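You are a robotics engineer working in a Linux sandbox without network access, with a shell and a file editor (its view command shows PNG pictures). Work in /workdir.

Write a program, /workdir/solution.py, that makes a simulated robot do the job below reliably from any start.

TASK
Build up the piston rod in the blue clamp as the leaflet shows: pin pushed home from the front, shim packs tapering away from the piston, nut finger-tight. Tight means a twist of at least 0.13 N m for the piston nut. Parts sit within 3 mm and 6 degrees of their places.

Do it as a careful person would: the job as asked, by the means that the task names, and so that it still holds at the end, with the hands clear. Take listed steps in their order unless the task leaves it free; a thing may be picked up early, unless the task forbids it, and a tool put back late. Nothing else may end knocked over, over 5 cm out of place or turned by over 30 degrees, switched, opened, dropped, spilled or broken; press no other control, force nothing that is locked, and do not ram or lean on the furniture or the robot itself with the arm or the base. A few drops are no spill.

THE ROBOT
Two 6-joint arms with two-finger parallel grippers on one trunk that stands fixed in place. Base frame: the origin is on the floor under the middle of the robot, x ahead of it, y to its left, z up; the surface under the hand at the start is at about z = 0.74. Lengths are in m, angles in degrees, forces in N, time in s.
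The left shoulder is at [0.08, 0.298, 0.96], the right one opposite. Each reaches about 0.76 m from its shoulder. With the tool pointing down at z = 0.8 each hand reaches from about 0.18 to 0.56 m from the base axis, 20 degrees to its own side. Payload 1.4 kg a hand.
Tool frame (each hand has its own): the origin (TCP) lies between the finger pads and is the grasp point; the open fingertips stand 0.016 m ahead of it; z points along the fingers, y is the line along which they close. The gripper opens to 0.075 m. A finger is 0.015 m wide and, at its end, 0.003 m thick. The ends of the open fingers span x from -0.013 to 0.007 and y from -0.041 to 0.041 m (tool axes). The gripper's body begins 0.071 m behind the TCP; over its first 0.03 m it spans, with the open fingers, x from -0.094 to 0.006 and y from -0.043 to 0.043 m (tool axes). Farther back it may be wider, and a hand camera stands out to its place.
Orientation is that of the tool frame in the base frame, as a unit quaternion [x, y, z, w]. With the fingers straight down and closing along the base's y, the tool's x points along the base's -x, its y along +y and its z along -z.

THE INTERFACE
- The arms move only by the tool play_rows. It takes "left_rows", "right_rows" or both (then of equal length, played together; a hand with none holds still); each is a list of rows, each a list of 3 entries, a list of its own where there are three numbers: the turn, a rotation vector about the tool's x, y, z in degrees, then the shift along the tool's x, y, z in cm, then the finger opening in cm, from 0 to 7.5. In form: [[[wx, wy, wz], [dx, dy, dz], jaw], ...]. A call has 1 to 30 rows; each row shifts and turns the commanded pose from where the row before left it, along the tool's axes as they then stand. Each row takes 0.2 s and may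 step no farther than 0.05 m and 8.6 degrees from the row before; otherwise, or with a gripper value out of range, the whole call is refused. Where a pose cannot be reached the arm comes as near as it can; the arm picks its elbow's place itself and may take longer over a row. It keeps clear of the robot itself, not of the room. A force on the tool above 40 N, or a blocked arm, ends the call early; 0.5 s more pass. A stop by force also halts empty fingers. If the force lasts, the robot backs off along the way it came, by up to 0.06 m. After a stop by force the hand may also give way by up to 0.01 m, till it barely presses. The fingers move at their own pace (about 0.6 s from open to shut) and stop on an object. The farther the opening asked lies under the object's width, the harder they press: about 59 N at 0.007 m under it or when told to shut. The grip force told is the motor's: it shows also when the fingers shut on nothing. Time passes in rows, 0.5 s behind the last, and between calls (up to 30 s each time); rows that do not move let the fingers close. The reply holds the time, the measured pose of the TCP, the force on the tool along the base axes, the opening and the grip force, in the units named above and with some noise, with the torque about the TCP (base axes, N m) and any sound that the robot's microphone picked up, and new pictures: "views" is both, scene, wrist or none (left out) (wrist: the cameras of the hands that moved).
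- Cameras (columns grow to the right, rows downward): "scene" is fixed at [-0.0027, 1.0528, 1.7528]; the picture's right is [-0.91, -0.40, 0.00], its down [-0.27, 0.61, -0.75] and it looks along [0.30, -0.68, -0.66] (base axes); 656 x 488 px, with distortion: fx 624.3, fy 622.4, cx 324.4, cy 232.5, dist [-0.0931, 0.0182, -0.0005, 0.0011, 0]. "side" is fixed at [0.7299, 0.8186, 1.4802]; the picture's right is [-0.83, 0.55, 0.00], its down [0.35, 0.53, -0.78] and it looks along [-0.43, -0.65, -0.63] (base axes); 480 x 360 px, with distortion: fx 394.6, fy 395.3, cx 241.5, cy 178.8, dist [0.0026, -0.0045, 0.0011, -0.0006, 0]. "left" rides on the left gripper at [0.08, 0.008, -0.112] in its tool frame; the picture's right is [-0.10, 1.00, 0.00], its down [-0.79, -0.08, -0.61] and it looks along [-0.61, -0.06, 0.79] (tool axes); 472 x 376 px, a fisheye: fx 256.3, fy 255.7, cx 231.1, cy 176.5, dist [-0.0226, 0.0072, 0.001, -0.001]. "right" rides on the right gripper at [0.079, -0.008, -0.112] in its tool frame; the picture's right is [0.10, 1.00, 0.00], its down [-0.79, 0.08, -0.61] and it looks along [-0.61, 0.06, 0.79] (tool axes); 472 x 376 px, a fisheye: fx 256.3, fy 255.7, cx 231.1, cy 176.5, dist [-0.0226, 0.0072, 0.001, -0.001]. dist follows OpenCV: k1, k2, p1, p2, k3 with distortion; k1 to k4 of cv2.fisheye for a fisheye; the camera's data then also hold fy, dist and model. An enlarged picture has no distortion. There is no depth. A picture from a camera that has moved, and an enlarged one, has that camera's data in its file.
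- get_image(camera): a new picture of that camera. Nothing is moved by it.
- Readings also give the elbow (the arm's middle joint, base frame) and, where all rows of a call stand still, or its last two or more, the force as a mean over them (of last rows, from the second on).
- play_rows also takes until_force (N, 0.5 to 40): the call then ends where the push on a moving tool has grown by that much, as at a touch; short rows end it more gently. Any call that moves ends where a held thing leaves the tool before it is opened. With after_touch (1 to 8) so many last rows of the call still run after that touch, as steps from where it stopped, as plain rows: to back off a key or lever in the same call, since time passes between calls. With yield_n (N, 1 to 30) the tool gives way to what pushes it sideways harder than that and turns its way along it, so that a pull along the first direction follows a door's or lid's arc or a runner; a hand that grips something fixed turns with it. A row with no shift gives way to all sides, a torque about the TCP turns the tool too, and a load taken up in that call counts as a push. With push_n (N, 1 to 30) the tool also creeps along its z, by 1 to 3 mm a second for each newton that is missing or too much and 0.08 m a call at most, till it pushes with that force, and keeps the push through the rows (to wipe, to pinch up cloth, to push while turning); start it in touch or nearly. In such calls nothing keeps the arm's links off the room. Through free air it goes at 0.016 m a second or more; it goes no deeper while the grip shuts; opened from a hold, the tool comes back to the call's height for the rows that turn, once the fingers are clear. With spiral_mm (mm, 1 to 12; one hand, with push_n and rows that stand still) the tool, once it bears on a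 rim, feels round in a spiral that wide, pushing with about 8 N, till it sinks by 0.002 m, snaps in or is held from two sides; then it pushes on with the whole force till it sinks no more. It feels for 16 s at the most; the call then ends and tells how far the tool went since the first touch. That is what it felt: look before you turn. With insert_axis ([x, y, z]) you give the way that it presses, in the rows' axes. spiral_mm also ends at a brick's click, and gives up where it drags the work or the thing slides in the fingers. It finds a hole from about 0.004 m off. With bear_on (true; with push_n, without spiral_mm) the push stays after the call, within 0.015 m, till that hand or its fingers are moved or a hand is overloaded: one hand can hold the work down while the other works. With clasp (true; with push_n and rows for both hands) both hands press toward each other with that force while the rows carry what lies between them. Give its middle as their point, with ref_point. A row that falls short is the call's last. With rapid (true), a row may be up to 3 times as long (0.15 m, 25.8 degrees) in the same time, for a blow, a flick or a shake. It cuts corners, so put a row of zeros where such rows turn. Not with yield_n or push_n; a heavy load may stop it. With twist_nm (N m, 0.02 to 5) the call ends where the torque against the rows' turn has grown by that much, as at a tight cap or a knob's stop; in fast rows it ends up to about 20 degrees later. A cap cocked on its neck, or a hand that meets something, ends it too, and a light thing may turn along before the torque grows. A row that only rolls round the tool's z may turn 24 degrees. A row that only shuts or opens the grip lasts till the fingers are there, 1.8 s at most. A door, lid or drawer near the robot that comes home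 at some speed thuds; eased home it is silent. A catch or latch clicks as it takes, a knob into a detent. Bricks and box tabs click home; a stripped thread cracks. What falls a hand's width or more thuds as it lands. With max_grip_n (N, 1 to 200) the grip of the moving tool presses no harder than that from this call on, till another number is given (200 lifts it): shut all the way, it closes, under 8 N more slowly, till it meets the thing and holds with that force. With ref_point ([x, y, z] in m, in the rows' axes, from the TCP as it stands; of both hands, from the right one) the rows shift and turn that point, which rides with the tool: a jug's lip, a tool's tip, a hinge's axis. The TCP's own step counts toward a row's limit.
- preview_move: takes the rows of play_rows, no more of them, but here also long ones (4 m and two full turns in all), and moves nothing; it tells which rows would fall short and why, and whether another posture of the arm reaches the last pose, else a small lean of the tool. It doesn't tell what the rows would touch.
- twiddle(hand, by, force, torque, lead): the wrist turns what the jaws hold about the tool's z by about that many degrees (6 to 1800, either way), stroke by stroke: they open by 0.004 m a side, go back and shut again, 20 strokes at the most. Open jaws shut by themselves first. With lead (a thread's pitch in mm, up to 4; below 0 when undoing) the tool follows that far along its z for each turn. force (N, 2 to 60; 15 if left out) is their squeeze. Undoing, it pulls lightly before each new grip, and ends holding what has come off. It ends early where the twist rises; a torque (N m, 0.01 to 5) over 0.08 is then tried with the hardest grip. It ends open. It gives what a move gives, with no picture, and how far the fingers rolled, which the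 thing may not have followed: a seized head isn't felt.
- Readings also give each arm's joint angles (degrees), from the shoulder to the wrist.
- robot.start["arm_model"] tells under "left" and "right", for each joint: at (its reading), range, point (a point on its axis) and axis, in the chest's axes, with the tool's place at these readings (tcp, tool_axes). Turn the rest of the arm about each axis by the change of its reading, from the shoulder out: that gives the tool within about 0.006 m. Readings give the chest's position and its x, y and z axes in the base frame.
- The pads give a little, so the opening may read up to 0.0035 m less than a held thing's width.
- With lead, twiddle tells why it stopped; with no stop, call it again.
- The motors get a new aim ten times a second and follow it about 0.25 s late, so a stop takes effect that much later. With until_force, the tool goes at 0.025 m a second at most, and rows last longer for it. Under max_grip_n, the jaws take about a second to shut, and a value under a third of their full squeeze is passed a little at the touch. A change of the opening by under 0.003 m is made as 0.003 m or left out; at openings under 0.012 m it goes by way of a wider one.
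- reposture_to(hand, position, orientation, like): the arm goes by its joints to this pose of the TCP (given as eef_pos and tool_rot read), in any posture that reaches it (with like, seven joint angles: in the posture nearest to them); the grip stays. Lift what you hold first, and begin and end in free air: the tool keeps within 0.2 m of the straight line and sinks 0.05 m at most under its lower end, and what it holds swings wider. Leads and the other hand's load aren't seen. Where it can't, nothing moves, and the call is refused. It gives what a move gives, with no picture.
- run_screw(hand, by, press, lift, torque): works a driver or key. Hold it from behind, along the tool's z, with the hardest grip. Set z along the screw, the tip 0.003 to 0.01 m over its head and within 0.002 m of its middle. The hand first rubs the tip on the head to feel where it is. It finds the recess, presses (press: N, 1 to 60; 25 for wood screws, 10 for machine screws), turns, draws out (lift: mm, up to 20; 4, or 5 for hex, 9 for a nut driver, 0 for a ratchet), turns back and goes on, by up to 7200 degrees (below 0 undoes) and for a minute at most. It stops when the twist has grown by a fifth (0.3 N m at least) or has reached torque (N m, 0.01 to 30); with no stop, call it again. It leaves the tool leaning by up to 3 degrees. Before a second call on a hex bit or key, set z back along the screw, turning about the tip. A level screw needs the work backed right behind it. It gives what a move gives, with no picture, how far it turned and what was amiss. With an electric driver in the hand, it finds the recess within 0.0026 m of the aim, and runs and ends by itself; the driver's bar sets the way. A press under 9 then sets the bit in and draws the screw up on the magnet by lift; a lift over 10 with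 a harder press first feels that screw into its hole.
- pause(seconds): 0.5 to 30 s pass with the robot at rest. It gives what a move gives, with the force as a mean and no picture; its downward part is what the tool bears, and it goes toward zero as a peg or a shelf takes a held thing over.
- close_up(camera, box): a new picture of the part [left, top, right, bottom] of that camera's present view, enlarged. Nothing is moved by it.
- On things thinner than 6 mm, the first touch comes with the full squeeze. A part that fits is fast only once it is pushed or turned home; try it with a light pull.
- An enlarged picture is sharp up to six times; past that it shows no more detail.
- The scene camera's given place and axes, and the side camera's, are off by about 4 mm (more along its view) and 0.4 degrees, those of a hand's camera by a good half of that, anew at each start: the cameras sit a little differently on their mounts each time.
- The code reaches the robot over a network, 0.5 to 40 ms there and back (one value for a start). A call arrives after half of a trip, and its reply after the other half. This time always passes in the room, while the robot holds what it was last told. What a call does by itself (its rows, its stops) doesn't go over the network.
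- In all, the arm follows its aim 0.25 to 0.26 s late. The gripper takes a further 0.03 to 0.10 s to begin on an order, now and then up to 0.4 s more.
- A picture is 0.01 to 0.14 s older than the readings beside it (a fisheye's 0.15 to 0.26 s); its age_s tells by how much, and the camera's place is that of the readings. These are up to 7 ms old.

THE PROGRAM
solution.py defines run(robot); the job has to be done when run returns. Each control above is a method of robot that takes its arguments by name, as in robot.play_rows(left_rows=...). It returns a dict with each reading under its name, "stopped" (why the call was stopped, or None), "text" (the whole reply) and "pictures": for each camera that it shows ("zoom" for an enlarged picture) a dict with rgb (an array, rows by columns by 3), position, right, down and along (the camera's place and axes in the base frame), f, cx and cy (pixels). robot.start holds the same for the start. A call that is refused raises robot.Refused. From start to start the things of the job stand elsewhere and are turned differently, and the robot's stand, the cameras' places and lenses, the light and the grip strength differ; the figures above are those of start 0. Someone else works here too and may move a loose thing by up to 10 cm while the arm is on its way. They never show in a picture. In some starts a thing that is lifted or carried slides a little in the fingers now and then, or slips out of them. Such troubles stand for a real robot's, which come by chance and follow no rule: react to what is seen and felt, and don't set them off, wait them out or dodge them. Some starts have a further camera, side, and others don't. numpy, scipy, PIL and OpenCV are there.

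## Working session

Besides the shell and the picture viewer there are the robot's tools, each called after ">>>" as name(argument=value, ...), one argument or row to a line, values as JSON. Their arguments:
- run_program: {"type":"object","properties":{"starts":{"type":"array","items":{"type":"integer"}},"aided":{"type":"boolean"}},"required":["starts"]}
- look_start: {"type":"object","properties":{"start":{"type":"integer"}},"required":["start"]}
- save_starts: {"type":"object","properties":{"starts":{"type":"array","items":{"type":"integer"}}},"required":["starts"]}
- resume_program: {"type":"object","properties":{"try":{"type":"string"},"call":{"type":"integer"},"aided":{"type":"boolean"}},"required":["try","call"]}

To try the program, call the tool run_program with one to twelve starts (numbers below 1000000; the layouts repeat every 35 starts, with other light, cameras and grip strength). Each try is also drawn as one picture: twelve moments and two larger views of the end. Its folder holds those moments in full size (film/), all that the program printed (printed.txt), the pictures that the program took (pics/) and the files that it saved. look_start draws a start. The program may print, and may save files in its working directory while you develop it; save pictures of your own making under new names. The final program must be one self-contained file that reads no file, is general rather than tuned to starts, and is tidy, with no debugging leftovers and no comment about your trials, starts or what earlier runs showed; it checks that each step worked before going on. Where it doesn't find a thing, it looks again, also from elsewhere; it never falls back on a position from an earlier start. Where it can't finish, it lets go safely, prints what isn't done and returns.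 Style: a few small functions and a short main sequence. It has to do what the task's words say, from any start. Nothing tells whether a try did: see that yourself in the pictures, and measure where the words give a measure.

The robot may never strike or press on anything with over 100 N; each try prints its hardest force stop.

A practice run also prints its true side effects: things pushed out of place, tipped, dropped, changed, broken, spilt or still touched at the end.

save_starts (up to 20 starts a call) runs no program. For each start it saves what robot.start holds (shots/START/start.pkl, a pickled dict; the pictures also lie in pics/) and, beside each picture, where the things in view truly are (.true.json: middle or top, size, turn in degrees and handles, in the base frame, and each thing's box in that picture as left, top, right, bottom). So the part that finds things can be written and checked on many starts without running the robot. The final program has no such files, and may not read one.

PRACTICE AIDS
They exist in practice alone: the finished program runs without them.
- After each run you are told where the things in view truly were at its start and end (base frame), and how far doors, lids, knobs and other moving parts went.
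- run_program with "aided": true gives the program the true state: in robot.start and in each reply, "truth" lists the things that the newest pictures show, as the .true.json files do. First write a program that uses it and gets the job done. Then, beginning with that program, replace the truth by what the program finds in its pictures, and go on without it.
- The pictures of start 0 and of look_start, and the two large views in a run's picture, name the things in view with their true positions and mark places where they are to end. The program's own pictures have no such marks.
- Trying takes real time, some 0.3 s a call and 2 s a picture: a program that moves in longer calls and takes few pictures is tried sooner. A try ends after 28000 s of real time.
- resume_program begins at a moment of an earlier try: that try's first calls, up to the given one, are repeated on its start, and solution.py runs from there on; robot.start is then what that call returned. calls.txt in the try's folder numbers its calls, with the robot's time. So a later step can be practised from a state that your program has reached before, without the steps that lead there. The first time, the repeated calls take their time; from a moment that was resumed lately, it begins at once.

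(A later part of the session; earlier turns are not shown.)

View /workdir/tmp/a.jpg

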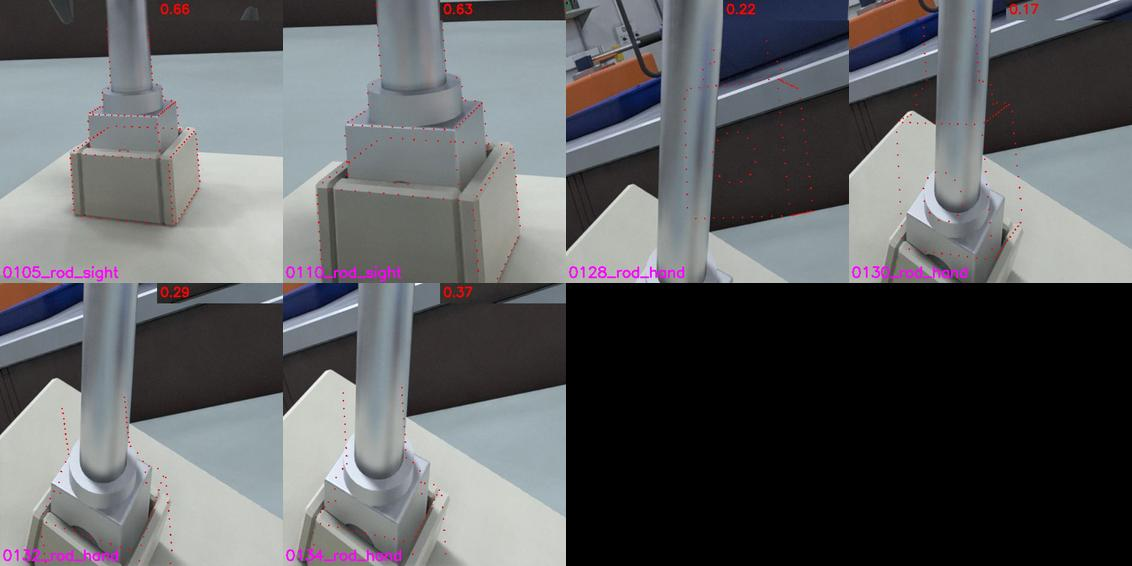

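```bash
cd /workdir; wc -l dev/src/*.py; ls runs | tail -5
```

```text
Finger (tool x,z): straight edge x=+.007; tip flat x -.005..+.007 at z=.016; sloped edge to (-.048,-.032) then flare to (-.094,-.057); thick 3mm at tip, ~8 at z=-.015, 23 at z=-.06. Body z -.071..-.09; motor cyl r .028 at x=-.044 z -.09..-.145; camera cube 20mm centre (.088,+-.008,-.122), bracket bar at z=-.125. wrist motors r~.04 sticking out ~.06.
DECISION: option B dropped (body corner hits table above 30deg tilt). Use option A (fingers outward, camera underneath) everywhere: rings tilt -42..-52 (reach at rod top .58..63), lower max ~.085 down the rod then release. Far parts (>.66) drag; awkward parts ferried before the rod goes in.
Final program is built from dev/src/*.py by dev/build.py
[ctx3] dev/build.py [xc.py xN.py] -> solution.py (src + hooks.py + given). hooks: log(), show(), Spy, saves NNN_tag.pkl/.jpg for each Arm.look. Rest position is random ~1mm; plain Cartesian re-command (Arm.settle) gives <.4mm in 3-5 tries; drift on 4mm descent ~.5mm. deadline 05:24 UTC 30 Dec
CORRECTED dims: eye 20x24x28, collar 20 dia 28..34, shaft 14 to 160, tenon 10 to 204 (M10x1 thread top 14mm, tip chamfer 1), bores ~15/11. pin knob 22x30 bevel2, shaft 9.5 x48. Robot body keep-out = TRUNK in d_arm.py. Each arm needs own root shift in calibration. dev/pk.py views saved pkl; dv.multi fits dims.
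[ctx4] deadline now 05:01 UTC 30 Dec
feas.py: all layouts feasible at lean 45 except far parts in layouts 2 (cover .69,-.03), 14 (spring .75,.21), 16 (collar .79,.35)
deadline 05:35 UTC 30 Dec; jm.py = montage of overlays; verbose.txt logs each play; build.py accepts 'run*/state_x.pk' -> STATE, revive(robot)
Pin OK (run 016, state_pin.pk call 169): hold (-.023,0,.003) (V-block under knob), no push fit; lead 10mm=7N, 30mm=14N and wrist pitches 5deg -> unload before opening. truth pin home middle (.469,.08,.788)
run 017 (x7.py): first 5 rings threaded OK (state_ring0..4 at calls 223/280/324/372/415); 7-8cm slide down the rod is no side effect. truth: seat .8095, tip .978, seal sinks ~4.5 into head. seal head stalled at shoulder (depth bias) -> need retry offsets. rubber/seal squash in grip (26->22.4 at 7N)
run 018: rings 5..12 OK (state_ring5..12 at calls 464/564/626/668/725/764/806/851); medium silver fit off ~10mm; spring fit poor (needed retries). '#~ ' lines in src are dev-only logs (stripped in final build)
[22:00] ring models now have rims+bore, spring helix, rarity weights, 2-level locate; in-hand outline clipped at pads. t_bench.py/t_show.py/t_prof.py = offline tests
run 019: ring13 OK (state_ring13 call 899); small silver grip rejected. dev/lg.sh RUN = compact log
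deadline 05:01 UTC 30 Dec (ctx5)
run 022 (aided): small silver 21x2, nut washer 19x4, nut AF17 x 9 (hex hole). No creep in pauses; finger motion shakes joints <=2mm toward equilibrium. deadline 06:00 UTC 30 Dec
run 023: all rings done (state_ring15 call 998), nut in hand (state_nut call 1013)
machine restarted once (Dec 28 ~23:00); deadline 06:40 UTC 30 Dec
  115 dev/src/a_core.py
  239 dev/src/b_see.py
   73 dev/src/c_shapes.py
  351 dev/src/d_arm.py
  245 dev/src/e_parts.py
  119 dev/src/f_find.py
  179 dev/src/g_bench.py
  248 dev/src/h_take.py
  132 dev/src/i_fit.py
   92 dev/src/j_nut.py
   24 dev/src/k_main.py
 1817 total
042_start63
042_start64
042_start65
042_start66
042_start67
```

```bash
cd /workdir/dev/src; cat a_core.py b_see.py
```

```text
"""Builds up the valved piston rod in the blue clamp."""
import functools
import itertools

import cv2
import numpy as np
from scipy.optimize import least_squares, linear_sum_assignment
from scipy.spatial.transform import Rotation

TABLE = 0.74
EX, EY, UP = np.eye(3)
norm = np.linalg.norm


class Trouble(Exception):
    """A step could not be done."""


# ---------------------------------------------------------------- geometry

def unit(v):
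    return v / norm(v, axis=-1, keepdims=True)


def turn(vector):
    """Rotation matrix of a rotation vector in degrees."""
    return cv2.Rodrigues(np.radians(np.asarray(vector, float)))[0]


def turn_of(R):
    """Rotation vector, in degrees, of a rotation matrix."""
    sine = np.array([R[2, 1] - R[1, 2], R[0, 2] - R[2, 0], R[1, 0] - R[0, 1]]) / 2
    return np.degrees(sine / (norm(sine) + 1e-15) * np.arctan2(norm(sine), (np.trace(R) - 1) / 2))


def bearing(v):
    return np.degrees(np.arctan2(v[1], v[0]))


def angle_gap(a, b):
    return abs((a - b + 180) % 360 - 180)


def elevation(v):
    return np.degrees(np.arctan2(v[2], norm(v[:2])))


def level(p, z):
    return np.array([p[0], p[1], z])


class Pose:
    """A rigid placement; calling it maps points, @ chains placements."""

    def __init__(self, p=(0, 0, 0), R=np.eye(3)):
        self.p, self.R = np.array(p, float), R

    def __call__(self, points):
        return np.asarray(points, float) @ self.R.T + self.p

    def __matmul__(self, other):
        return Pose(self(other.p), self.R @ other.R)

    def __add__(self, shift):
        return Pose(self.p + shift, self.R)

    @property
    def inv(self):
        return Pose(-self.R.T @ self.p, self.R.T)


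def attitude(heading, lean, bank=0):
    """Fingers leaning from straight down toward a heading, hand camera underneath."""
    return turn(UP * heading) @ turn(EX * bank) @ turn(EY * -lean) @ np.diag([-1.0, 1, -1])


# -------------------------------------------------------------- kinematics

UPPER, FORE, WRIST, HAND, OFFSET, BEND = 0.264, 0.2522, 0.074, 0.1663, 0.044, 13.77
LOW, HIGH = np.array([[-140, -85, 25, -85, -85, -114], [140, 115, 172, 85, 85, 114]])
STRETCHED = 47


def joints_for(root, tool):
    w = tool([-OFFSET, 0, -HAND]) - root
    back = turn(UP * -bearing(w))
    (u, _, v), (x, _, z) = back @ w, (back @ tool.R).T
    pitch = np.arctan2(z[0], -z[2])
    x0 = np.array([-np.cos(pitch), 0, -np.sin(pitch)])
    u, v = u - 0.02 - WRIST * np.sin(pitch), v + WRIST * np.cos(pitch)
    d = np.hypot(u, v)
    elbow, rise = np.degrees(np.arccos(np.clip(
        [(UPPER ** 2 + FORE ** 2 - d * d) / (2 * UPPER * FORE),
         (UPPER ** 2 + d * d - FORE ** 2) / (2 * UPPER * d)], -1, 1)))
    rise += bearing((u, v))
    return np.array([bearing(w), 90 - rise, 180 + BEND - elbow,
                     rise + elbow - 90 - BEND - np.degrees(pitch),
                     np.degrees(np.arcsin(z[1])), bearing((x @ x0, x @ np.cross(z, x0)))])


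def chain(root, q):
    """The tool's pose, and the shoulder, elbow and the two wrist points."""
    upper, fore, pitch, swing, roll = np.radians(
        [90 - q[1], 90 + BEND - q[1] - q[2], 180 - q[1] - q[2] - q[3], q[4], q[5]])
    base = Pose(root, turn(UP * q[0]))
    points = base(np.cumsum([[0.02, 0, 0], [UPPER * np.cos(upper), 0, UPPER * np.sin(upper)],
                             [FORE * np.cos(fore), 0, FORE * np.sin(fore)],
                             [WRIST * np.sin(pitch), 0, -WRIST * np.cos(pitch)]], 0))
    s, c = np.sin(pitch), np.cos(pitch)
    z = np.array([s * np.cos(swing), np.sin(swing), -c * np.cos(swing)])
    x0, y0 = np.array([-c, 0, -s]), np.array([-s * np.sin(swing), np.cos(swing), c * np.sin(swing)])
    R = base.R @ np.array([x0 * np.cos(roll) + y0 * np.sin(roll), y0 * np.cos(roll) - x0 * np.sin(roll), z]).T
    return Pose(points[3] + R @ [OFFSET, 0, HAND], R), points


# ------------------------------------------------------------------ vision

def camera_pose(picture):
    u, _, v = np.linalg.svd(np.array([picture["right"], picture["down"], picture["along"]]).T)
    return Pose(picture["position"], u @ v)


class View:
    """A picture with its lens and the place that it was taken from."""

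    def __init__(self, picture, pose=None):
        self.lens, self.rgb, self.pose = picture, picture["rgb"], pose or camera_pose(picture)
        self.soft = cv2.GaussianBlur(np.sqrt(self.rgb.astype(np.float32) + 4), (0, 0), 0.9)
        self.clear = np.pad(np.ones(np.array(self.rgb.shape[:2]) - 8, np.uint8), 4)

    def project(self, points):
        lens, c = self.lens, self.pose.inv(points)
        xy = c[..., :2] / np.maximum(c[..., 2:], 1e-3)
        r, k = norm(xy, axis=-1, keepdims=True) + 1e-9, lens.get("dist")
        if lens.get("model") == "fisheye":
            t = np.arctan(r)
            xy = xy * t * np.polyval([*k[::-1], 1], t * t) / r
        elif k is not None:
            xy = xy * np.polyval([k[1], k[0], 1], np.minimum(r, 1) ** 2)
        return xy * [lens["f"], lens.get("fy", lens["f"])] + [lens["cx"], lens["cy"]]

    def on_plane(self, pixel, z):
        """Where a pixel of an enlarged picture meets a level plane."""
        ray = self.pose.R @ [pixel[0] - self.lens["cx"], pixel[1] - self.lens["cy"], self.lens["f"]]
        return self.pose.p + ray * (z - self.pose.p[2]) / ray[2]

    def hide(self, corners):
        """Notes that a convex thing is in the way."""
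        if len(corners):
            hull = cv2.convexHull(self.project(corners).astype(np.int32))
            cv2.polylines(cv2.fillConvexPoly(self.clear, hull, 0), [hull], True, 0, 7)

    def inside(self, pixels):
        return sample(self.clear, pixels) > 0

    def colours(self, points):
        return sample(self.rgb, self.project(points)).astype(np.float32)


def sample(image, pixels):
    grid = pixels.reshape(-1, pixels.shape[-2], 2).astype(np.float32)
    values = cv2.remap(image, grid, None, cv2.INTER_LINEAR, borderMode=cv2.BORDER_REPLICATE)
    return values.reshape(*pixels.shape[:-1], *image.shape[2:])


# Outlines are arrays of rows [point, tangent].

def line(a, b, n=10):
    a, b = np.array(a, float), np.array(b, float)
    return np.hstack([a + (b - a) * np.linspace(0.08, 0.92, n)[:, None], np.tile(unit(b - a), (n, 1))])


def circle(centre, radius, n=32, axes=(EX, EY)):
    a = (np.arange(n)[:, None] + 0.5) * 2 * np.pi / n
    return np.hstack([centre + radius * (np.cos(a) * axes[0] + np.sin(a) * axes[1]),
                      np.cos(a) * axes[1] - np.sin(a) * axes[0]])


def polygon(corners, z, n=10):
    return np.vstack([line(level(a, z), level(b, z), n) for a, b in zip(corners, np.roll(corners, 1, 0))])


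def oblong(a, b):
    return np.array([[a, b], [-a, b], [-a, -b], [a, -b]])


def prism(corners, low, high, eye, n=10):
    """The visible edges of an upright prism with anticlockwise corners."""
    ahead = np.roll(corners, -1, 0)
    seen = ((ahead - corners)[:, ::-1] * [1, -1] * (eye[:2] - corners)).sum(1) > 0
    edges = [polygon(corners, high, n)]
    edges += [line(level(a, low), level(b, low), n) for a, b in zip(corners[seen], ahead[seen])]
    edges += [line(level(a, low), level(a, high), n) for a in corners[seen | np.roll(seen, 1)]]
    return np.vstack(edges)


def turned(*profile, sides=48):
    """The corners of a solid that is turned about z, from pairs of diameter and height in mm."""
    return np.vstack([circle(UP * z / 1000, d / 2000, sides)[:, :3] for d, z in profile])


def puck(diameter, low, high, bevel=0.6, sides=48):
    inner = diameter - 2 * bevel
    return turned((inner, low), (diameter, low + bevel), (diameter, high - bevel), (inner, high), sides=sides)


def silhouette(pieces, eye, step=0.0008):
    """The outline of convex pieces taken together, each given by its corners."""
    axes = np.linalg.svd([np.vstack(pieces).mean(0) - eye])[2]

    def flat(points):
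        seen = (points - eye) @ axes.T
        return (seen[:, 1:] / seen[:, :1] * norm(eye)).astype(np.float32)

    loops = [piece[cv2.convexHull(flat(piece), returnPoints=False)[:, 0]] for piece in pieces]
    outlines = []
    for loop in loops:
        closed = np.vstack([loop, loop[:1]])
        run = np.r_[0, np.cumsum(norm(np.diff(flat(closed), axis=0), axis=1))]
        marks = np.arange(step / 2, run[-1], step)
        points = np.array([np.interp(marks, run, axis) for axis in closed.T]).T
        others = [flat(other) for other in loops if other is not loop]
        free = [all(cv2.pointPolygonTest(other, spot, False) < 0 for other in others) for spot in flat(points).tolist()]
        outlines.append(np.hstack([points, unit(np.diff(closed, axis=0))[np.searchsorted(run, marks) - 1]])[free])
    return np.vstack(outlines)


def near_arcs(rims, eye):
    """The near halves of circles about z, from pairs of diameter and height in mm."""
    arcs = np.vstack([circle(UP * z / 1000, d / 2000, int(2 * d)) for d, z in rims])
    return arcs[unit(arcs[:, :2]) @ unit(eye[:2]) > 0.1]


def wire(path, radius, eye):
    """The outline of a round wire that runs along a path."""
    along, sight = unit(np.gradient(path, axis=0)), unit(path - eye)
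    aside = unit(np.cross(along, sight)) * radius
    outline = np.vstack([np.hstack([path + aside, along]), np.hstack([path - aside, along])])
    rays, gaps = unit(outline[:, :3] - eye), path - outline[:, None, :3]
    depth = np.einsum("ijk,ik->ij", gaps, rays)
    return outline[~((depth < 0.001) & ((gaps ** 2).sum(2) - depth ** 2 < (0.93 * radius) ** 2)).any(1)]


def unhidden(outline, eye, corner, opposite):
    """The part of an outline that a box does not hide."""
    start, way = outline[:, :3], eye - outline[:, :3] + 1e-12
    a, b = (np.array(corner) + 4e-4 - start) / way, (np.array(opposite) - 4e-4 - start) / way
    return outline[np.maximum(np.minimum(a, b).max(1), 0) > np.maximum(a, b).min(1)]


def traced(view, shape, pose):
    """The points of a shape's outline, their pixels and their normals in the picture."""
    outline = shape(pose.inv(view.pose.p))
    points = pose(outline[:, :3])
    pixels = view.project(points)
    normals = unit(view.project(points + 1e-4 * outline[:, 3:] @ pose.R.T) - pixels + 1e-9)[:, ::-1] * [1, -1]
    keep = view.inside(pixels)
    return points[keep], pixels[keep], normals[keep]


def rarity(normals):
    """Weights that give the few edges of one direction as much say as the many of another."""
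    weights = (normals @ np.linalg.inv(normals.T @ normals / len(normals) + 0.03 * np.eye(2)) * normals).sum(1)
    return weights / weights.mean()


def contrast(view, pixels, normals):
    return norm(sample(view.soft, pixels + normals) - sample(view.soft, pixels - normals), axis=-1)


def slants(image, blur):
    """The direction of the edges at each pixel, as cosine and sine of twice its angle."""
    gy, gx = np.gradient(image, axis=(0, 1))
    slant = cv2.GaussianBlur(np.stack([gx * gx - gy * gy, 2 * gx * gy, gx * gx + gy * gy], 2).sum(3), (0, 0), blur)
    return slant[..., :2] / (slant[..., 2:] + 0.008 / blur)


def search(view, shape, poses, reach):
    """Of these poses, shifted across the view by up to reach, the one that lies best on edges."""
    scale = view.lens["f"] / view.pose.inv(poses[len(poses) // 2].p)[2]
    step = max(1.2, reach * scale / 18)
    shifts = np.mgrid[-18:19, -18:19].reshape(2, -1).T * step
    shifts = shifts[norm(shifts, axis=1) <= reach * scale]
    slant, best = slants(view.soft, step / 2.5), (-np.inf, poses[0])
    for pose in poses:
        points, pixels, normals = traced(view, shape, pose)
        if len(points) >= 12:
            (x, y), found = (normals * np.sqrt(rarity(normals))[:, None]).T, sample(slant, pixels + shifts[:, None])
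            scores = (found[..., 0] @ (x * x - y * y) + found[..., 1] @ (2 * x * y)) / len(points)
            if scores.max() > best[0]:
                across = shifts[scores.argmax()] * view.pose.inv(points.mean(0))[2] / view.lens["f"]
                best = scores.max(), pose + view.pose.R[:, :2] @ across
    return best[1]


def fit(view, shape, pose, spread, reach=5.0, prior=None):
    """Moves a shape onto the picture's edges. spread is the doubt about its turn (degrees) and
    its place (m) along its own axes. Gives the pose and the share of the outline that was met."""
    prior, share, stiff = prior or pose, 0.0, np.diag(1.0 / np.square(spread))
    for window in np.geomspace(reach, 1.6, 7):
        points, pixels, normals = traced(view, shape, pose)
        if len(points) < 12:
            return pose, 0.0
        steps = np.arange(-np.ceil(window) - 2, np.ceil(window) + 2.1, 0.5)
        edge = contrast(view, pixels[:, None] + steps[:, None] * normals[:, None], normals[:, None] * 0.7)
        left, middle, right = edge[:, :-2], edge[:, 1:-1], edge[:, 2:]
        merit = (middle > left) * (middle >= right) * np.sqrt(middle) * np.exp(-0.5 * (steps[1:-1] / window) ** 2)
        at = np.arange(len(points)), merit.argmax(1)
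        gap = steps[1:-1][at[1]] + 0.25 * (left - right)[at] / np.minimum((left - 2 * middle + right)[at], -1e-6)
        trust, weight = np.clip((middle[at] - 0.12) / 0.4, 0, 1) * (merit[at] > 0), rarity(normals)
        moves = [np.cross(axis, points - pose.p) * np.pi / 180 for axis in pose.R.T] + list(pose.R.T)
        J = np.array([((view.project(points + 1e-5 * m) - pixels) * normals).sum(1) * 1e5 for m in moves]).T
        home, x = prior.inv @ pose, np.zeros(6)
        for _ in range(5):
            weighted = J.T * (weight * trust / (1 + ((gap - J @ x) / (0.4 * window)) ** 2) ** 2)
            x = np.linalg.solve(weighted @ J + stiff, weighted @ gap - stiff @ np.r_[turn_of(home.R), home.p])
        pose = pose @ Pose(x[3:], turn(x[:3]))
        share = np.mean(weight * (trust > 0.3) * (abs(gap - J @ x) < 1.3))
    return pose, share


def locate(view, shape, guess, spread, angles=(0,), axis=UP):
    """Finds a shape near a guess, whose doubt is spread, trying it at some angles about an axis of its own.
    Gives its pose and the share of its outline that was met."""
    toward = unit(guess.p - view.pose.p)
    deep = 2.5 * norm(toward @ guess.R * spread[3:])
    pose = search(view, shape, [Pose(guess.p + toward * step, guess.R @ turn(axis * angle)) for angle in angles
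                                for step in np.linspace(-deep, deep, 2 * int(deep / 0.005) + 3)], 2.5 * max(spread[3:]))
    prior = Pose(guess.p, pose.R)
    pose = fit(view, shape, pose, spread, 4, prior)[0]
    pose = search(view, shape, [Pose(pose.p + toward * step, turn(view.pose.R[:, 0] * nod) @ pose.R)
                                for step in np.linspace(-0.009, 0.009, 13) for nod in (-1.2, 0, 1.2)], 0.0015)
    return fit(view, shape, pose, spread, 2.5, prior)


def blob(mask):
    """The middle and the area of a mask's largest patch."""
    count, _, stats, middles = cv2.connectedComponentsWithStats(mask.astype(np.uint8))
    k = 1 + stats[1:, 4].argmax() if count > 1 else 0
    return middles[k], stats[k, 4] * (count > 1)


def is_blue(rgb):
    r, g, b = np.moveaxis(rgb.astype(float), -1, 0)
    return (b > 1.55 * r + 6) & (b > 1.3 * g + 4)


def unlikeness(rgb, colour):
    """How far colours lie from a given one; 1 is about what lighting accounts for."""
    r, g, b = np.moveaxis(np.log((rgb + 10.0) / (np.array(colour) + 10.0)), -1, 0)
    tint = 0.1 + 0.12 * np.ptp(np.log(colour))
    return np.sqrt(((r + g + b) / 1.1) ** 2 + ((r - g) / tint) ** 2 + ((b - g) / tint) ** 2)
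```

```bash
cd /workdir/dev/src; cat c_shapes.py d_arm.py
```

```text
# ------------------------------------------------------------------ shapes

BLOCK, POCKET = np.array([0.022, 0.028, 0.060]), np.array([0.0105, 0.0125])
PIN_HEIGHT = 0.046


def clamp_shape(eye):
    """The clamp, from the middle of its foot; the pin goes in along x."""
    edges = [circle(level(bolt, 0.011), 0.00745, 16) for bolt in oblong(0.039, 0.059)]
    edges += [prism(oblong(0.05, 0.07), 0, 0.0095, eye), prism(oblong(*BLOCK[:2] - 2e-4), 0.01, BLOCK[2], eye),
              polygon(oblong(*POCKET), BLOCK[2], 6), circle([-BLOCK[0], 0, PIN_HEIGHT], 0.0049, 12, (EY, UP))]
    return unhidden(np.vstack(edges), eye, BLOCK * [-1, -1, 0], BLOCK)


def see_clamp(view, guess):
    """The clamp's pose in an enlarged picture, or None."""
    middle, area = blob(is_blue(view.rgb))
    if area < 500:
        return None
    guess = guess + (view.on_plane(middle, TABLE + 0.04) - guess(UP * 0.04))
    toward, pivot = unit(guess.p - view.pose.p), Pose(UP * 0.04)
    tries = [guess @ pivot @ Pose(guess.R.T @ toward * far, turn(guess.R.T @ toward * roll)) @ pivot.inv
             for far in np.linspace(-0.036, 0.036, 7) for roll in (-5, -2.5, 0, 2.5, 5)]
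    pose = search(view, clamp_shape, tries, 0.006)
    for reach in (9, 4):
        pose, share = fit(view, clamp_shape, pose, [5] * 3 + [0.02] * 3, reach)
    return pose if share > 0.55 else None


def fingers_shape(width):
    """The outline of both fingertips in the tool's frame."""
    tip = [[-0.0187, 0, -0.001], [-0.003, 0, 0.016], [0.007, 0, 0.016], [0.007, 0.0025, 0.016], [0.007, 0.006, -0.002]]
    ends = [(np.array(tip) + EY * width / 2) * [1, side, 1] for side in (1, -1)]
    outline = np.vstack([line(a, b, 8) for end in ends for a, b in zip(end, end[1:])])
    return lambda eye: outline


SEAT, SHOULDER, TIP, POCKET_DEPTH = 0.035, 0.159, 0.203, 0.026
EYE, KNOB, PIN_LENGTH = np.array([0.010, 0.012, 0.028]), 0.030, 0.048
PIN = [piece[:, [2, 0, 1]] for piece in (puck(22, -30, 0, 2.2), turned((9.5, 0), (9.5, 44.8), (5.3, 48)))]


def eye_shape(eye, length=0.055):
    """The rod's lower end, from the middle of its foot; the cross hole lies along x."""
    neck = silhouette([puck(20.2, 28, 33.8, 0.3), turned((14, 34), (14, 158))], eye, 0.0025)
    hole = circle([np.sign(eye[0]) * EYE[0], 0, 0.012], 0.0053, 12, (EY, UP))
    block = unhidden(prism(oblong(*EYE[:2]), 0, EYE[2], eye), eye, EYE * [-1, -1, 0], EYE)
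    block = unhidden(block, eye, [-0.0085, -0.0085, 0], [0.0085, 0.0085, SEAT + 0.01])
    return np.vstack([block, hole, neck[(neck[:, 2] < length) & (neck[:, 2] > 0.029)]])


def stand_shape(eye):
    """The rod's lower end in the socket of its stand."""
    rod, socket = eye_shape(eye), np.array([0.0150, 0.0164, 0.0171])
    return np.vstack([unhidden(rod, eye, socket * [-1, -1, -1], socket), prism(oblong(*socket[:2]), -0.0017, socket[2], eye)])


def tip_shape(covered):
    """The rod's upper end, from its tip, as far as it stands out of what is built up."""
    pieces = [turned((14, -100), (14, -44.8), (12.4, -44)), turned((10, -44), (10, -14)),
              turned((9.7, -14), (9.7, -1), (7.8, 0))]

    def shape(eye):
        outline = silhouette(pieces, eye, 0.001)
        return outline[outline[:, 2] > max(covered + 0.004, 0.145) - TIP]
    return shape


def pin_shape(eye):
    """The pin, from the front of its knob; it points along x."""
    return np.vstack([silhouette(PIN, eye), circle(EX * -KNOB, 0.0088, 24, (EY, UP))])


# -------------------------------------------------------------------- arms

OPEN, GRASP, GAZE = 0.075, np.array([0.002, 0, 0.0105]), np.array([-0.28, 0, 0.96])
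STIFFNESS, DRAWN_IN = np.array([80, 80, 80, 15, 12, 10]), (-25, 110, 65, 0, 0)


def hand_at(point, heading, lean):
    """The hand's pose with the middle of its pads at a point."""
    R = attitude(heading, lean)
    return Pose(point - R @ GRASP, R)


def lattice(low, high, step=0.011):
    axes = [np.linspace(a, b, int(np.ceil((b - a) / step)) + 1) for a, b in zip(low, high)]
    return np.stack(np.meshgrid(*axes), -1).reshape(-1, 3)


def sheet(low, high, step):
    """A level lattice as rows and columns."""
    points = lattice(low, high, step)
    return points.reshape(-1, len(np.unique(points[:, 0])), 3)


FINGER = np.vstack([lattice([back, 0, z], [0.007, thick, z]) for z, back, thick in [
    (0.016, -0.004, 0.003), (0.006, -0.013, 0.006), (-0.005, -0.023, 0.009), (-0.018, -0.035, 0.012),
    (-0.032, -0.048, 0.016), (-0.045, -0.072, 0.02), (-0.057, -0.094, 0.023), (-0.069, -0.094, 0.023)]])
BODY = np.vstack([lattice([-0.094, -0.043, -0.09], [0.006, 0.043, -0.071]),
                  lattice([-0.074, -0.03, -0.15], [-0.014, 0.03, -0.1], 0.015),
                  lattice([-0.005, -0.02, -0.133], [0.098, 0.02, -0.112], 0.015)])


class Solid:
    """An upright block with rounded corners that stands on the table."""

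    def __init__(self, pose, top, radius=0.0, half=(0, 0)):
        self.pose, self.top, self.radius, self.half = pose, top, radius, np.array(half)

    def distance(self, points):
        out = abs(self.pose.inv(points)[:, :2]) - self.half
        aside = norm(np.maximum(out, 0), axis=1) + np.minimum(out.max(1), 0) - self.radius
        return np.maximum(aside, points[:, 2] - self.top)


TRUNK = [Solid(Pose(), 0.86, half=(0.166, 0.44))] + [Solid(Pose([0.06, y, 0]), 0.99, 0.09) for y in (-0.3, 0.3)]
TOP = Solid(Pose([0.7, 0, 0]), TABLE, half=(0.6, 1.0))
HEADROOM = Solid(Pose([0.7, 0, 0]), 0.976, half=(0.4, 1.0))
UNKNOWN = Solid(Pose([0.6, 0, 0]), 0.95, half=(0.4, 1.0))


def reachable(q, spare=0):
    return bool((q > LOW + spare).all() and (q < HIGH - spare).all() and q[2] > STRETCHED + spare)


def between(a, b, step):
    """Postures on the way from a to b, a coarse choice first."""
    way = np.linspace(a, b, int(np.ceil(abs(b - a).max() / step)) + 1)[1:]
    return np.vstack([way[4::8], np.delete(way, np.s_[4::8], 0)])


class Arm:
    """One arm. Poses are true ones: the readings, corrected by the joint offsets found in calibration."""

    def __init__(self, robot, name, side):
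        self.robot, self.name, self.side, self.jaw = robot, name, side, OPEN
        self.root = self.nominal = np.array([0.06, 0.3 * side, 0.96])
        self.offsets, self.skew, self.part, self.held = np.zeros(6), Pose(), None, None
        self.note(robot.start)
        self.aim = self.read
        self.lens = robot.start["pictures"].get(name) or robot.get_image(camera=name)["pictures"][name]
        self.mount = self.read.inv @ camera_pose(self.lens)

    def note(self, reply):
        self.width, self.force, self.torque = (np.array(reply[self.name + key]) for key in ("_grip_width", "_contact_force", "_torque"))
        self.read = Pose(reply[self.name + "_eef_pos"], Rotation.from_quat(reply[self.name + "_tool_rot"]).as_matrix())
        if self.part and (self.width < 0.5 * self.part.width or "left the tool" in (reply.get("stopped") or "")):
            self.part.astray = True
            self.part, self.aim = None, self.read
            raise Trouble("it slipped out of the fingers")
        return reply

    @property
    def load(self):
        """The corners of the part that is held, in the tool's frame."""
        return self.held(np.vstack(self.part.pieces)[::3]) if self.part else np.zeros((0, 3))

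    @property
    def joints(self):
        return joints_for(self.nominal, self.read) + self.offsets

    @property
    def tool(self):
        return self.pose_at(self.joints)

    def pose_at(self, q):
        return chain(self.root, q)[0]

    def posture(self, tool):
        return joints_for(self.root, tool)

    def as_read(self, tool):
        return chain(self.nominal, self.posture(tool) - self.offsets)[0]

    def clearance(self, q, solids, jaw=None, load=None):
        """How near the arm and its load come to a solid or the robot's trunk, or the hand's body to the table."""
        tool, links = chain(self.root, q)
        finger = FINGER + EY * (jaw or max(self.jaw, self.width)) / 2
        hand = np.vstack([BODY, finger, finger * [1, -1, 1], self.load if load is None else load])
        limbs = np.vstack([np.linspace(links[1], links[2], 12), np.linspace(links[2], links[3], 4)])
        points, girth = np.vstack([tool(hand), limbs]), np.r_[np.zeros(len(hand)), [0.04] * 11, [0.072] * 5]
        lowest, as_read = (points[:, 2] - girth).min(), chain(self.nominal, q - self.offsets)[0](hand)
        gaps = [solid.distance(points) - girth for solid in solids if solid.top > lowest - 0.04]
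        return np.concatenate(gaps + [solid.distance(as_read) for solid in TRUNK] + [points[:len(BODY), 2] - TABLE - 0.003]).min()

    def play(self, poses, **options):
        """Commands these poses, one a row. Tells why it was stopped, if it was."""
        for first in range(0, len(poses), 30):
            batch = poses[first:first + 30]
            steps = [a.inv @ b for a, b in zip([self.aim] + batch, batch)]
            rows = [[turn_of(step.R).round(5).tolist(), (step.p * 100).round(5).tolist(), self.jaw * 100] for step in steps]
            reply = self.note(self.robot.play_rows(**{self.name + "_rows": rows}, **options))
            self.aim = self.read if reply["stopped"] or "out of reach" in reply["text"] else batch[-1]
            if reply["stopped"]:
                return reply["stopped"]

    def follow(self, path):
        """Goes through a list of postures, keeping the lead that makes up for the weight of a load."""
        sag = UP * np.clip(self.aim.p[2] - self.read.p[2], 0, 0.03 * bool(self.part))
        poses, last = [], joints_for(self.nominal, self.aim + -sag)
        for q in np.clip(np.array(path) - self.offsets, LOW, HIGH):
            if abs(q - last).max() > 0.01:
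                fine = [chain(self.nominal, a)[0] for a in np.linspace(last, q, 9)]
                steps = [a.inv @ b for a, b in zip(fine, fine[1:])]
                count = 8 * max(max(norm(step.p) / 0.046, norm(turn_of(step.R)) / 7.5) for step in steps)
                poses += [chain(self.nominal, a)[0] + sag for a in np.linspace(last, q, int(count) + 2)[1:]]
                last = q
        return self.play(poses)

    def shift(self, way, spin=np.zeros(3), pace=0.01, **options):
        """Moves the command along a straight line."""
        shares = np.linspace(0, 1, int(max(norm(way) / pace, norm(spin) / 5)) + 2)[1:]
        return self.play([Pose(self.aim.p + way * s, turn(spin * s) @ self.aim.R) for s in shares], **options)

    def move(self, goal, **options):
        """Goes straight to a pose, keeping the lead that the command has over the soft joints."""
        goal = self.as_read(goal)
        spin = turn_of(goal.R @ self.read.R.T)
        return self.shift(goal.p - self.read.p, spin * (norm(spin) > 0.6), **options)

    def settle(self, goal, within):
        """Repeats a move until friction leaves the hand near enough. Tells whether nothing kept it away."""
        lead = self.aim.p - self.read.p
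        for _ in range(8):
            stopped = self.move(goal)
            miss, strain = norm((self.tool.p - goal.p) * [1, 1, 0.5]), self.aim.p - self.read.p - lead
            if stopped or miss < within or norm(strain) > 0.025:
                break
        if not stopped and miss > within and norm(strain) > 0.016:
            self.shift(unit(strain) * 0.006 - strain)
        return miss < within + 0.003

    def glide(self, goal, step):
        """Goes straight to a pose in steps, each of which makes up for the sideways error of the last."""
        axis = unit(goal.p - self.tool.p)
        for _ in range(int(norm(goal.p - self.tool.p) / step) + 8):
            left = (goal.p - self.tool.p) @ axis
            if left < 0.001 or self.move(goal + axis * -max(left - step, 0)):
                return

    def bracing(self, axis):
        """The sideways lead that keeps the soft arm from skidding, for each unit by which it presses along an axis."""
        tool, q = self.tool, self.joints
        levers = np.array([self.pose_at(q + nudge).p - tool.p for nudge in np.eye(6) / 10])
        give = levers.T / STIFFNESS @ levers @ axis
        return 0.8 * (give / (give @ axis) - axis)

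    def stir(self, axis, radius):
        """Feels round in a circle."""
        angles, across = np.arange(1, 16) * 0.6, np.linalg.svd([axis])[2][1:]
        loop = radius * np.interp(angles, [0, 1.8, 8, 9.6], [0, 1, 1, 0]) * [np.cos(angles), np.sin(angles)]
        return self.play([self.aim + aside for aside in loop.T @ across] + [self.aim])

    def slide(self, goal, axis, lead, stirs=(), press=0.0):
        """Pushes along an axis toward a pose. Where the command runs ahead by lead, it feels round with each
        of the stirs in turn, and then eases off but for press. Gives what is left of the way."""
        start, asked, braced, stirs, bracing = self.tool.p, 0, 0, list(stirs), self.bracing(axis)
        while True:
            gap, done = goal.p - self.tool.p, (self.tool.p - start) @ axis
            left, aside, lag = gap @ axis, gap - gap @ axis * axis, asked - done
            if left < 0.0012 or (lag > lead and not (stirs and left > 0.003)):
                break
            more = 0 if lag > lead else min(left + 0.001, 0.003 if done < 0.008 or lag > 0.003 else 0.012)
            brace = max(lag + more * (lag > 0.003) - 0.002, 0)
            way = axis * more + bracing * (brace - braced) + aside * (1 - 0.0012 / max(norm(aside), 0.0012))
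            asked, braced = asked + more, brace
            if self.shift(way, pace=0.0065) or (not more and self.stir(axis, stirs.pop(0))):
                return (goal.p - self.tool.p) @ axis
        if lag > 0.004 + press:
            self.shift(axis * (0.002 + press - lag) + bracing * (press - braced))
        return left

    def back_off(self):
        self.shift(unit(level(self.tool.R[:, 2], 0)) * -0.04 + UP * 0.04, pace=0.015)

    def swing(self, centre, lean, heading, step=20, **options):
        """Sets the jaws, then turns to a heading about the upright through centre, by step degrees a row."""
        start = bearing(self.tool.R[:, 2])
        headings = np.linspace(start, heading, int(abs(heading - start) / (step + 0.5)) + 2)[1:]
        return self.play([self.aim] + [self.as_read(hand_at(centre, h, lean)) for h in headings], rapid=True, **options)

    def grip(self, jaw, force=200):
        self.jaw = jaw
        self.play([self.aim] * 3, max_grip_n=force)

    def release(self, jaw):
        self.part = None
        self.grip(jaw)

    def ascent(self, q, height, radius):
        """The postures on a straight way up to a height and to a radius from the shoulder, as far as the arm allows."""
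        tool = self.pose_at(q)
        out = level(tool.p - self.root, 0)
        for r in np.arange(radius or norm(out), 0.15, -0.02):
            way = unit(out) * (r - norm(out)) + UP * max(0, height - tool.p[2])
            if reachable(self.posture(tool + way)):
                shares = np.linspace(0, 1, int(np.ceil(norm(way) / 0.08)) + 1)
                return [np.clip(self.posture(tool + way * share), LOW, HIGH) for share in shares]
        return [q]

    def departures(self, q):
        """The ways from a posture up into free air; some end with the arm drawn in."""
        ways = {tuple(map(tuple, self.ascent(q, height, radius)))
                for radius in (None, 0.42, 0.3) for height in (0, 0.83, 0.88, 0.95, 1.03, 1.08, 1.14)}
        return ways | {way + ((q[0], *DRAWN_IN),) for way in ways}

    def route(self, goal, solids):
        """A short way to a posture that keeps clear of the solids: up, across and down."""
        ends = [(q, self.clearance(q, solids) - 0.004) for q in (self.joints, goal)]
        ups, downs = (self.departures(q) for q, _ in ends)
        ways = sorted((up + down[::-1] for up in ups for down in downs), key=lambda way: abs(np.diff(way, axis=0)).max(1).sum())

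        @functools.cache
        def is_clear(a, b, margin):
            return all(self.clearance(q, solids) > min([margin] + [least + 0.001 * abs(q - end).max() for end, least in ends])
                       for q in between(np.array(a), np.array(b), 2.0))

        for margin, way in itertools.product((0.03, 0.015, 0.006), ways):
            if all(is_clear(a, b, margin) for a, b in zip(way, way[1:])):
                return way[1:]
        raise Trouble("no clear way for the %s arm" % self.name)

    def travel(self, goal, solids):
        if self.follow(self.route(self.posture(goal), solids + [TOP])):
            raise Trouble("the %s arm met something on its way" % self.name)

    def park(self, solids):
        home = Pose([0.22, 0.42 * self.side, 1.03], attitude(30 * self.side, 20))
        if norm(self.tool.p - home.p) > 0.04:
            self.travel(home, solids)

    def look(self, point, half, behind=False):
        """An enlarged picture of what lies within half (m) of a point, which may be behind the hand and its load."""
        self.note(self.robot.pause(seconds=0.5))
        camera, size = self.tool @ self.skew @ self.mount, np.array(self.lens["rgb"].shape[1::-1])
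        reach = np.clip(self.lens["f"] * half / norm(point - camera.p), 30, 180)
        middle = np.clip(View(self.lens, camera).project(point), reach, size - reach)
        box = [int(v) for v in np.r_[middle - reach, middle + reach]]
        view = View(self.robot.close_up(camera=self.name, box=box)["pictures"]["zoom"], camera)
        finger = FINGER[FINGER[:, 2] > -0.05] + EY * self.width / 2
        for corners in (finger, finger * [1, -1, 1], self.load) if behind else ():
            view.hide(self.tool(corners))
        return view


# ------------------------------------------------------------- calibration

def find_fingertips(arm):
    """Corrects the hand camera's place by where it sees the fingertips."""
    view = arm.look(arm.tool(UP * 0.016), 0.055)
    pose, share = locate(view, fingers_shape(arm.width), arm.tool, [0.05] * 3 + [0.004] * 3)
    #~ log('tips',fmt(arm.tool.inv@pose),round(share,2))
    if share > 0.7:
        arm.mount = arm.mount + -arm.tool.inv(pose.p)
    return share > 0.7


def viewpoints(arm, target, banks=(0,)):
    """The postures, high above the table, from which the target is in plain view, steepest first."""
    outward = bearing(target - arm.root)
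    for lean, aside, bank, height in itertools.product(range(-15, 46, 10), (0, 20, -20, 45, -45, 70, -70), banks, (1.13, 1.08)):
        R = attitude(outward + aside, lean, bank)
        tool = Pose(target + R @ GAZE * (height - target[2]) / (R @ GAZE)[2] - R @ arm.mount.p, R)
        q = arm.posture(tool)
        if reachable(q, 4) and tool.p[0] > 0.2 and tool.p[1] * arm.side > -0.1 and arm.clearance(q, [HEADROOM], OPEN) > 0.02:
            yield q


def varied(postures, count):
    """Some postures that are as unlike as can be."""
    chosen = postures[:1]
    while len(chosen) < min(count, len(postures)):
        chosen.append(max(postures, key=lambda q: min(norm((q - c) * [2, 2, 1.5, 1, 1, 0.6]) for c in chosen)))
    return chosen


def calibrate(arms, sightings, clamp):
    """Finds the arms' joint offsets and roots at which all sightings of the clamp agree. Gives the clamp's pose."""
    doubt = np.tile([0.7, 1, 1, 4, 4, 4, 7, 7, 2, 0.3, 0.3, 0.3], 2)

    def unpack(x):
        for arm, errors in zip(arms, x[:24].reshape(2, 12)):
            arm.offsets, arm.root, arm.skew = errors[:6], arm.nominal + errors[6:9] / 1000, Pose(R=turn(errors[9:]))
        return Pose(level(x[24:] / 1000, TABLE), turn(UP * x[26]))

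    def misfit(x):
        home, errors = unpack(x).inv, [x[:24] / doubt]
        for arm, q, seen in sightings:
            error = home @ arm.pose_at(q + arm.offsets) @ arm.skew @ arm.mount @ seen
            errors.append(np.r_[1000 * error(UP * 0.03) - UP * 30, 4 * turn_of(error.R)])
        return np.concatenate(errors)

    return unpack(least_squares(misfit, np.r_[np.zeros(24), clamp.p[:2] * 1000, 0], loss="soft_l1").x)


def rough_clamp(pictures):
    """Where the largest blue thing stands."""
    grid = sheet([0.25, -0.2, 0.785], [0.7, 0.25, 0.785], 0.003)
    votes = sum(cv2.blur(is_blue(View(picture).colours(grid)).astype(np.float32), (17, 19)) for picture in pictures.values())
    return Pose(level(grid[np.unravel_index(votes.argmax(), votes.shape)], TABLE))


def measure_arms(arms, clamp):
    """Lets each arm view the clamp from all round, and calibrates by that. Gives the clamp's pose."""
    sightings = []
    for arm in arms:
        fingers_seen, count = False, len(sightings)
        for q in varied([q for q in viewpoints(arm, clamp(UP * 0.03), (0, 15, -15)) if abs(q[5]) < 70], 8):
            arm.travel(arm.pose_at(q), [UNKNOWN])
            fingers_seen = fingers_seen or find_fingertips(arm)
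            view = arm.look(clamp(UP * 0.03), 0.115)
            seen = see_clamp(view, clamp)
            if seen:
                sightings.append((arm, arm.joints - arm.offsets, view.pose.inv @ seen))
                clamp = calibrate(arms, sightings, clamp)
        arm.park([UNKNOWN])
        #~ log('cal',arm.name,fingers_seen,len(sightings)-count,clamp.p,arm.offsets.round(1))
        if len(sightings) < count + 3:
            raise Trouble("the clamp was not found")
    #~ log('cal worst',np.max([abs(np.r_[e(UP*.03)*1000-UP*30,turn_of(e.R)]) for e in [clamp.inv@arm.pose_at(q+arm.offsets)@arm.skew@arm.mount@seen for arm,q,seen in sightings]],0).round(1))
    return clamp
```

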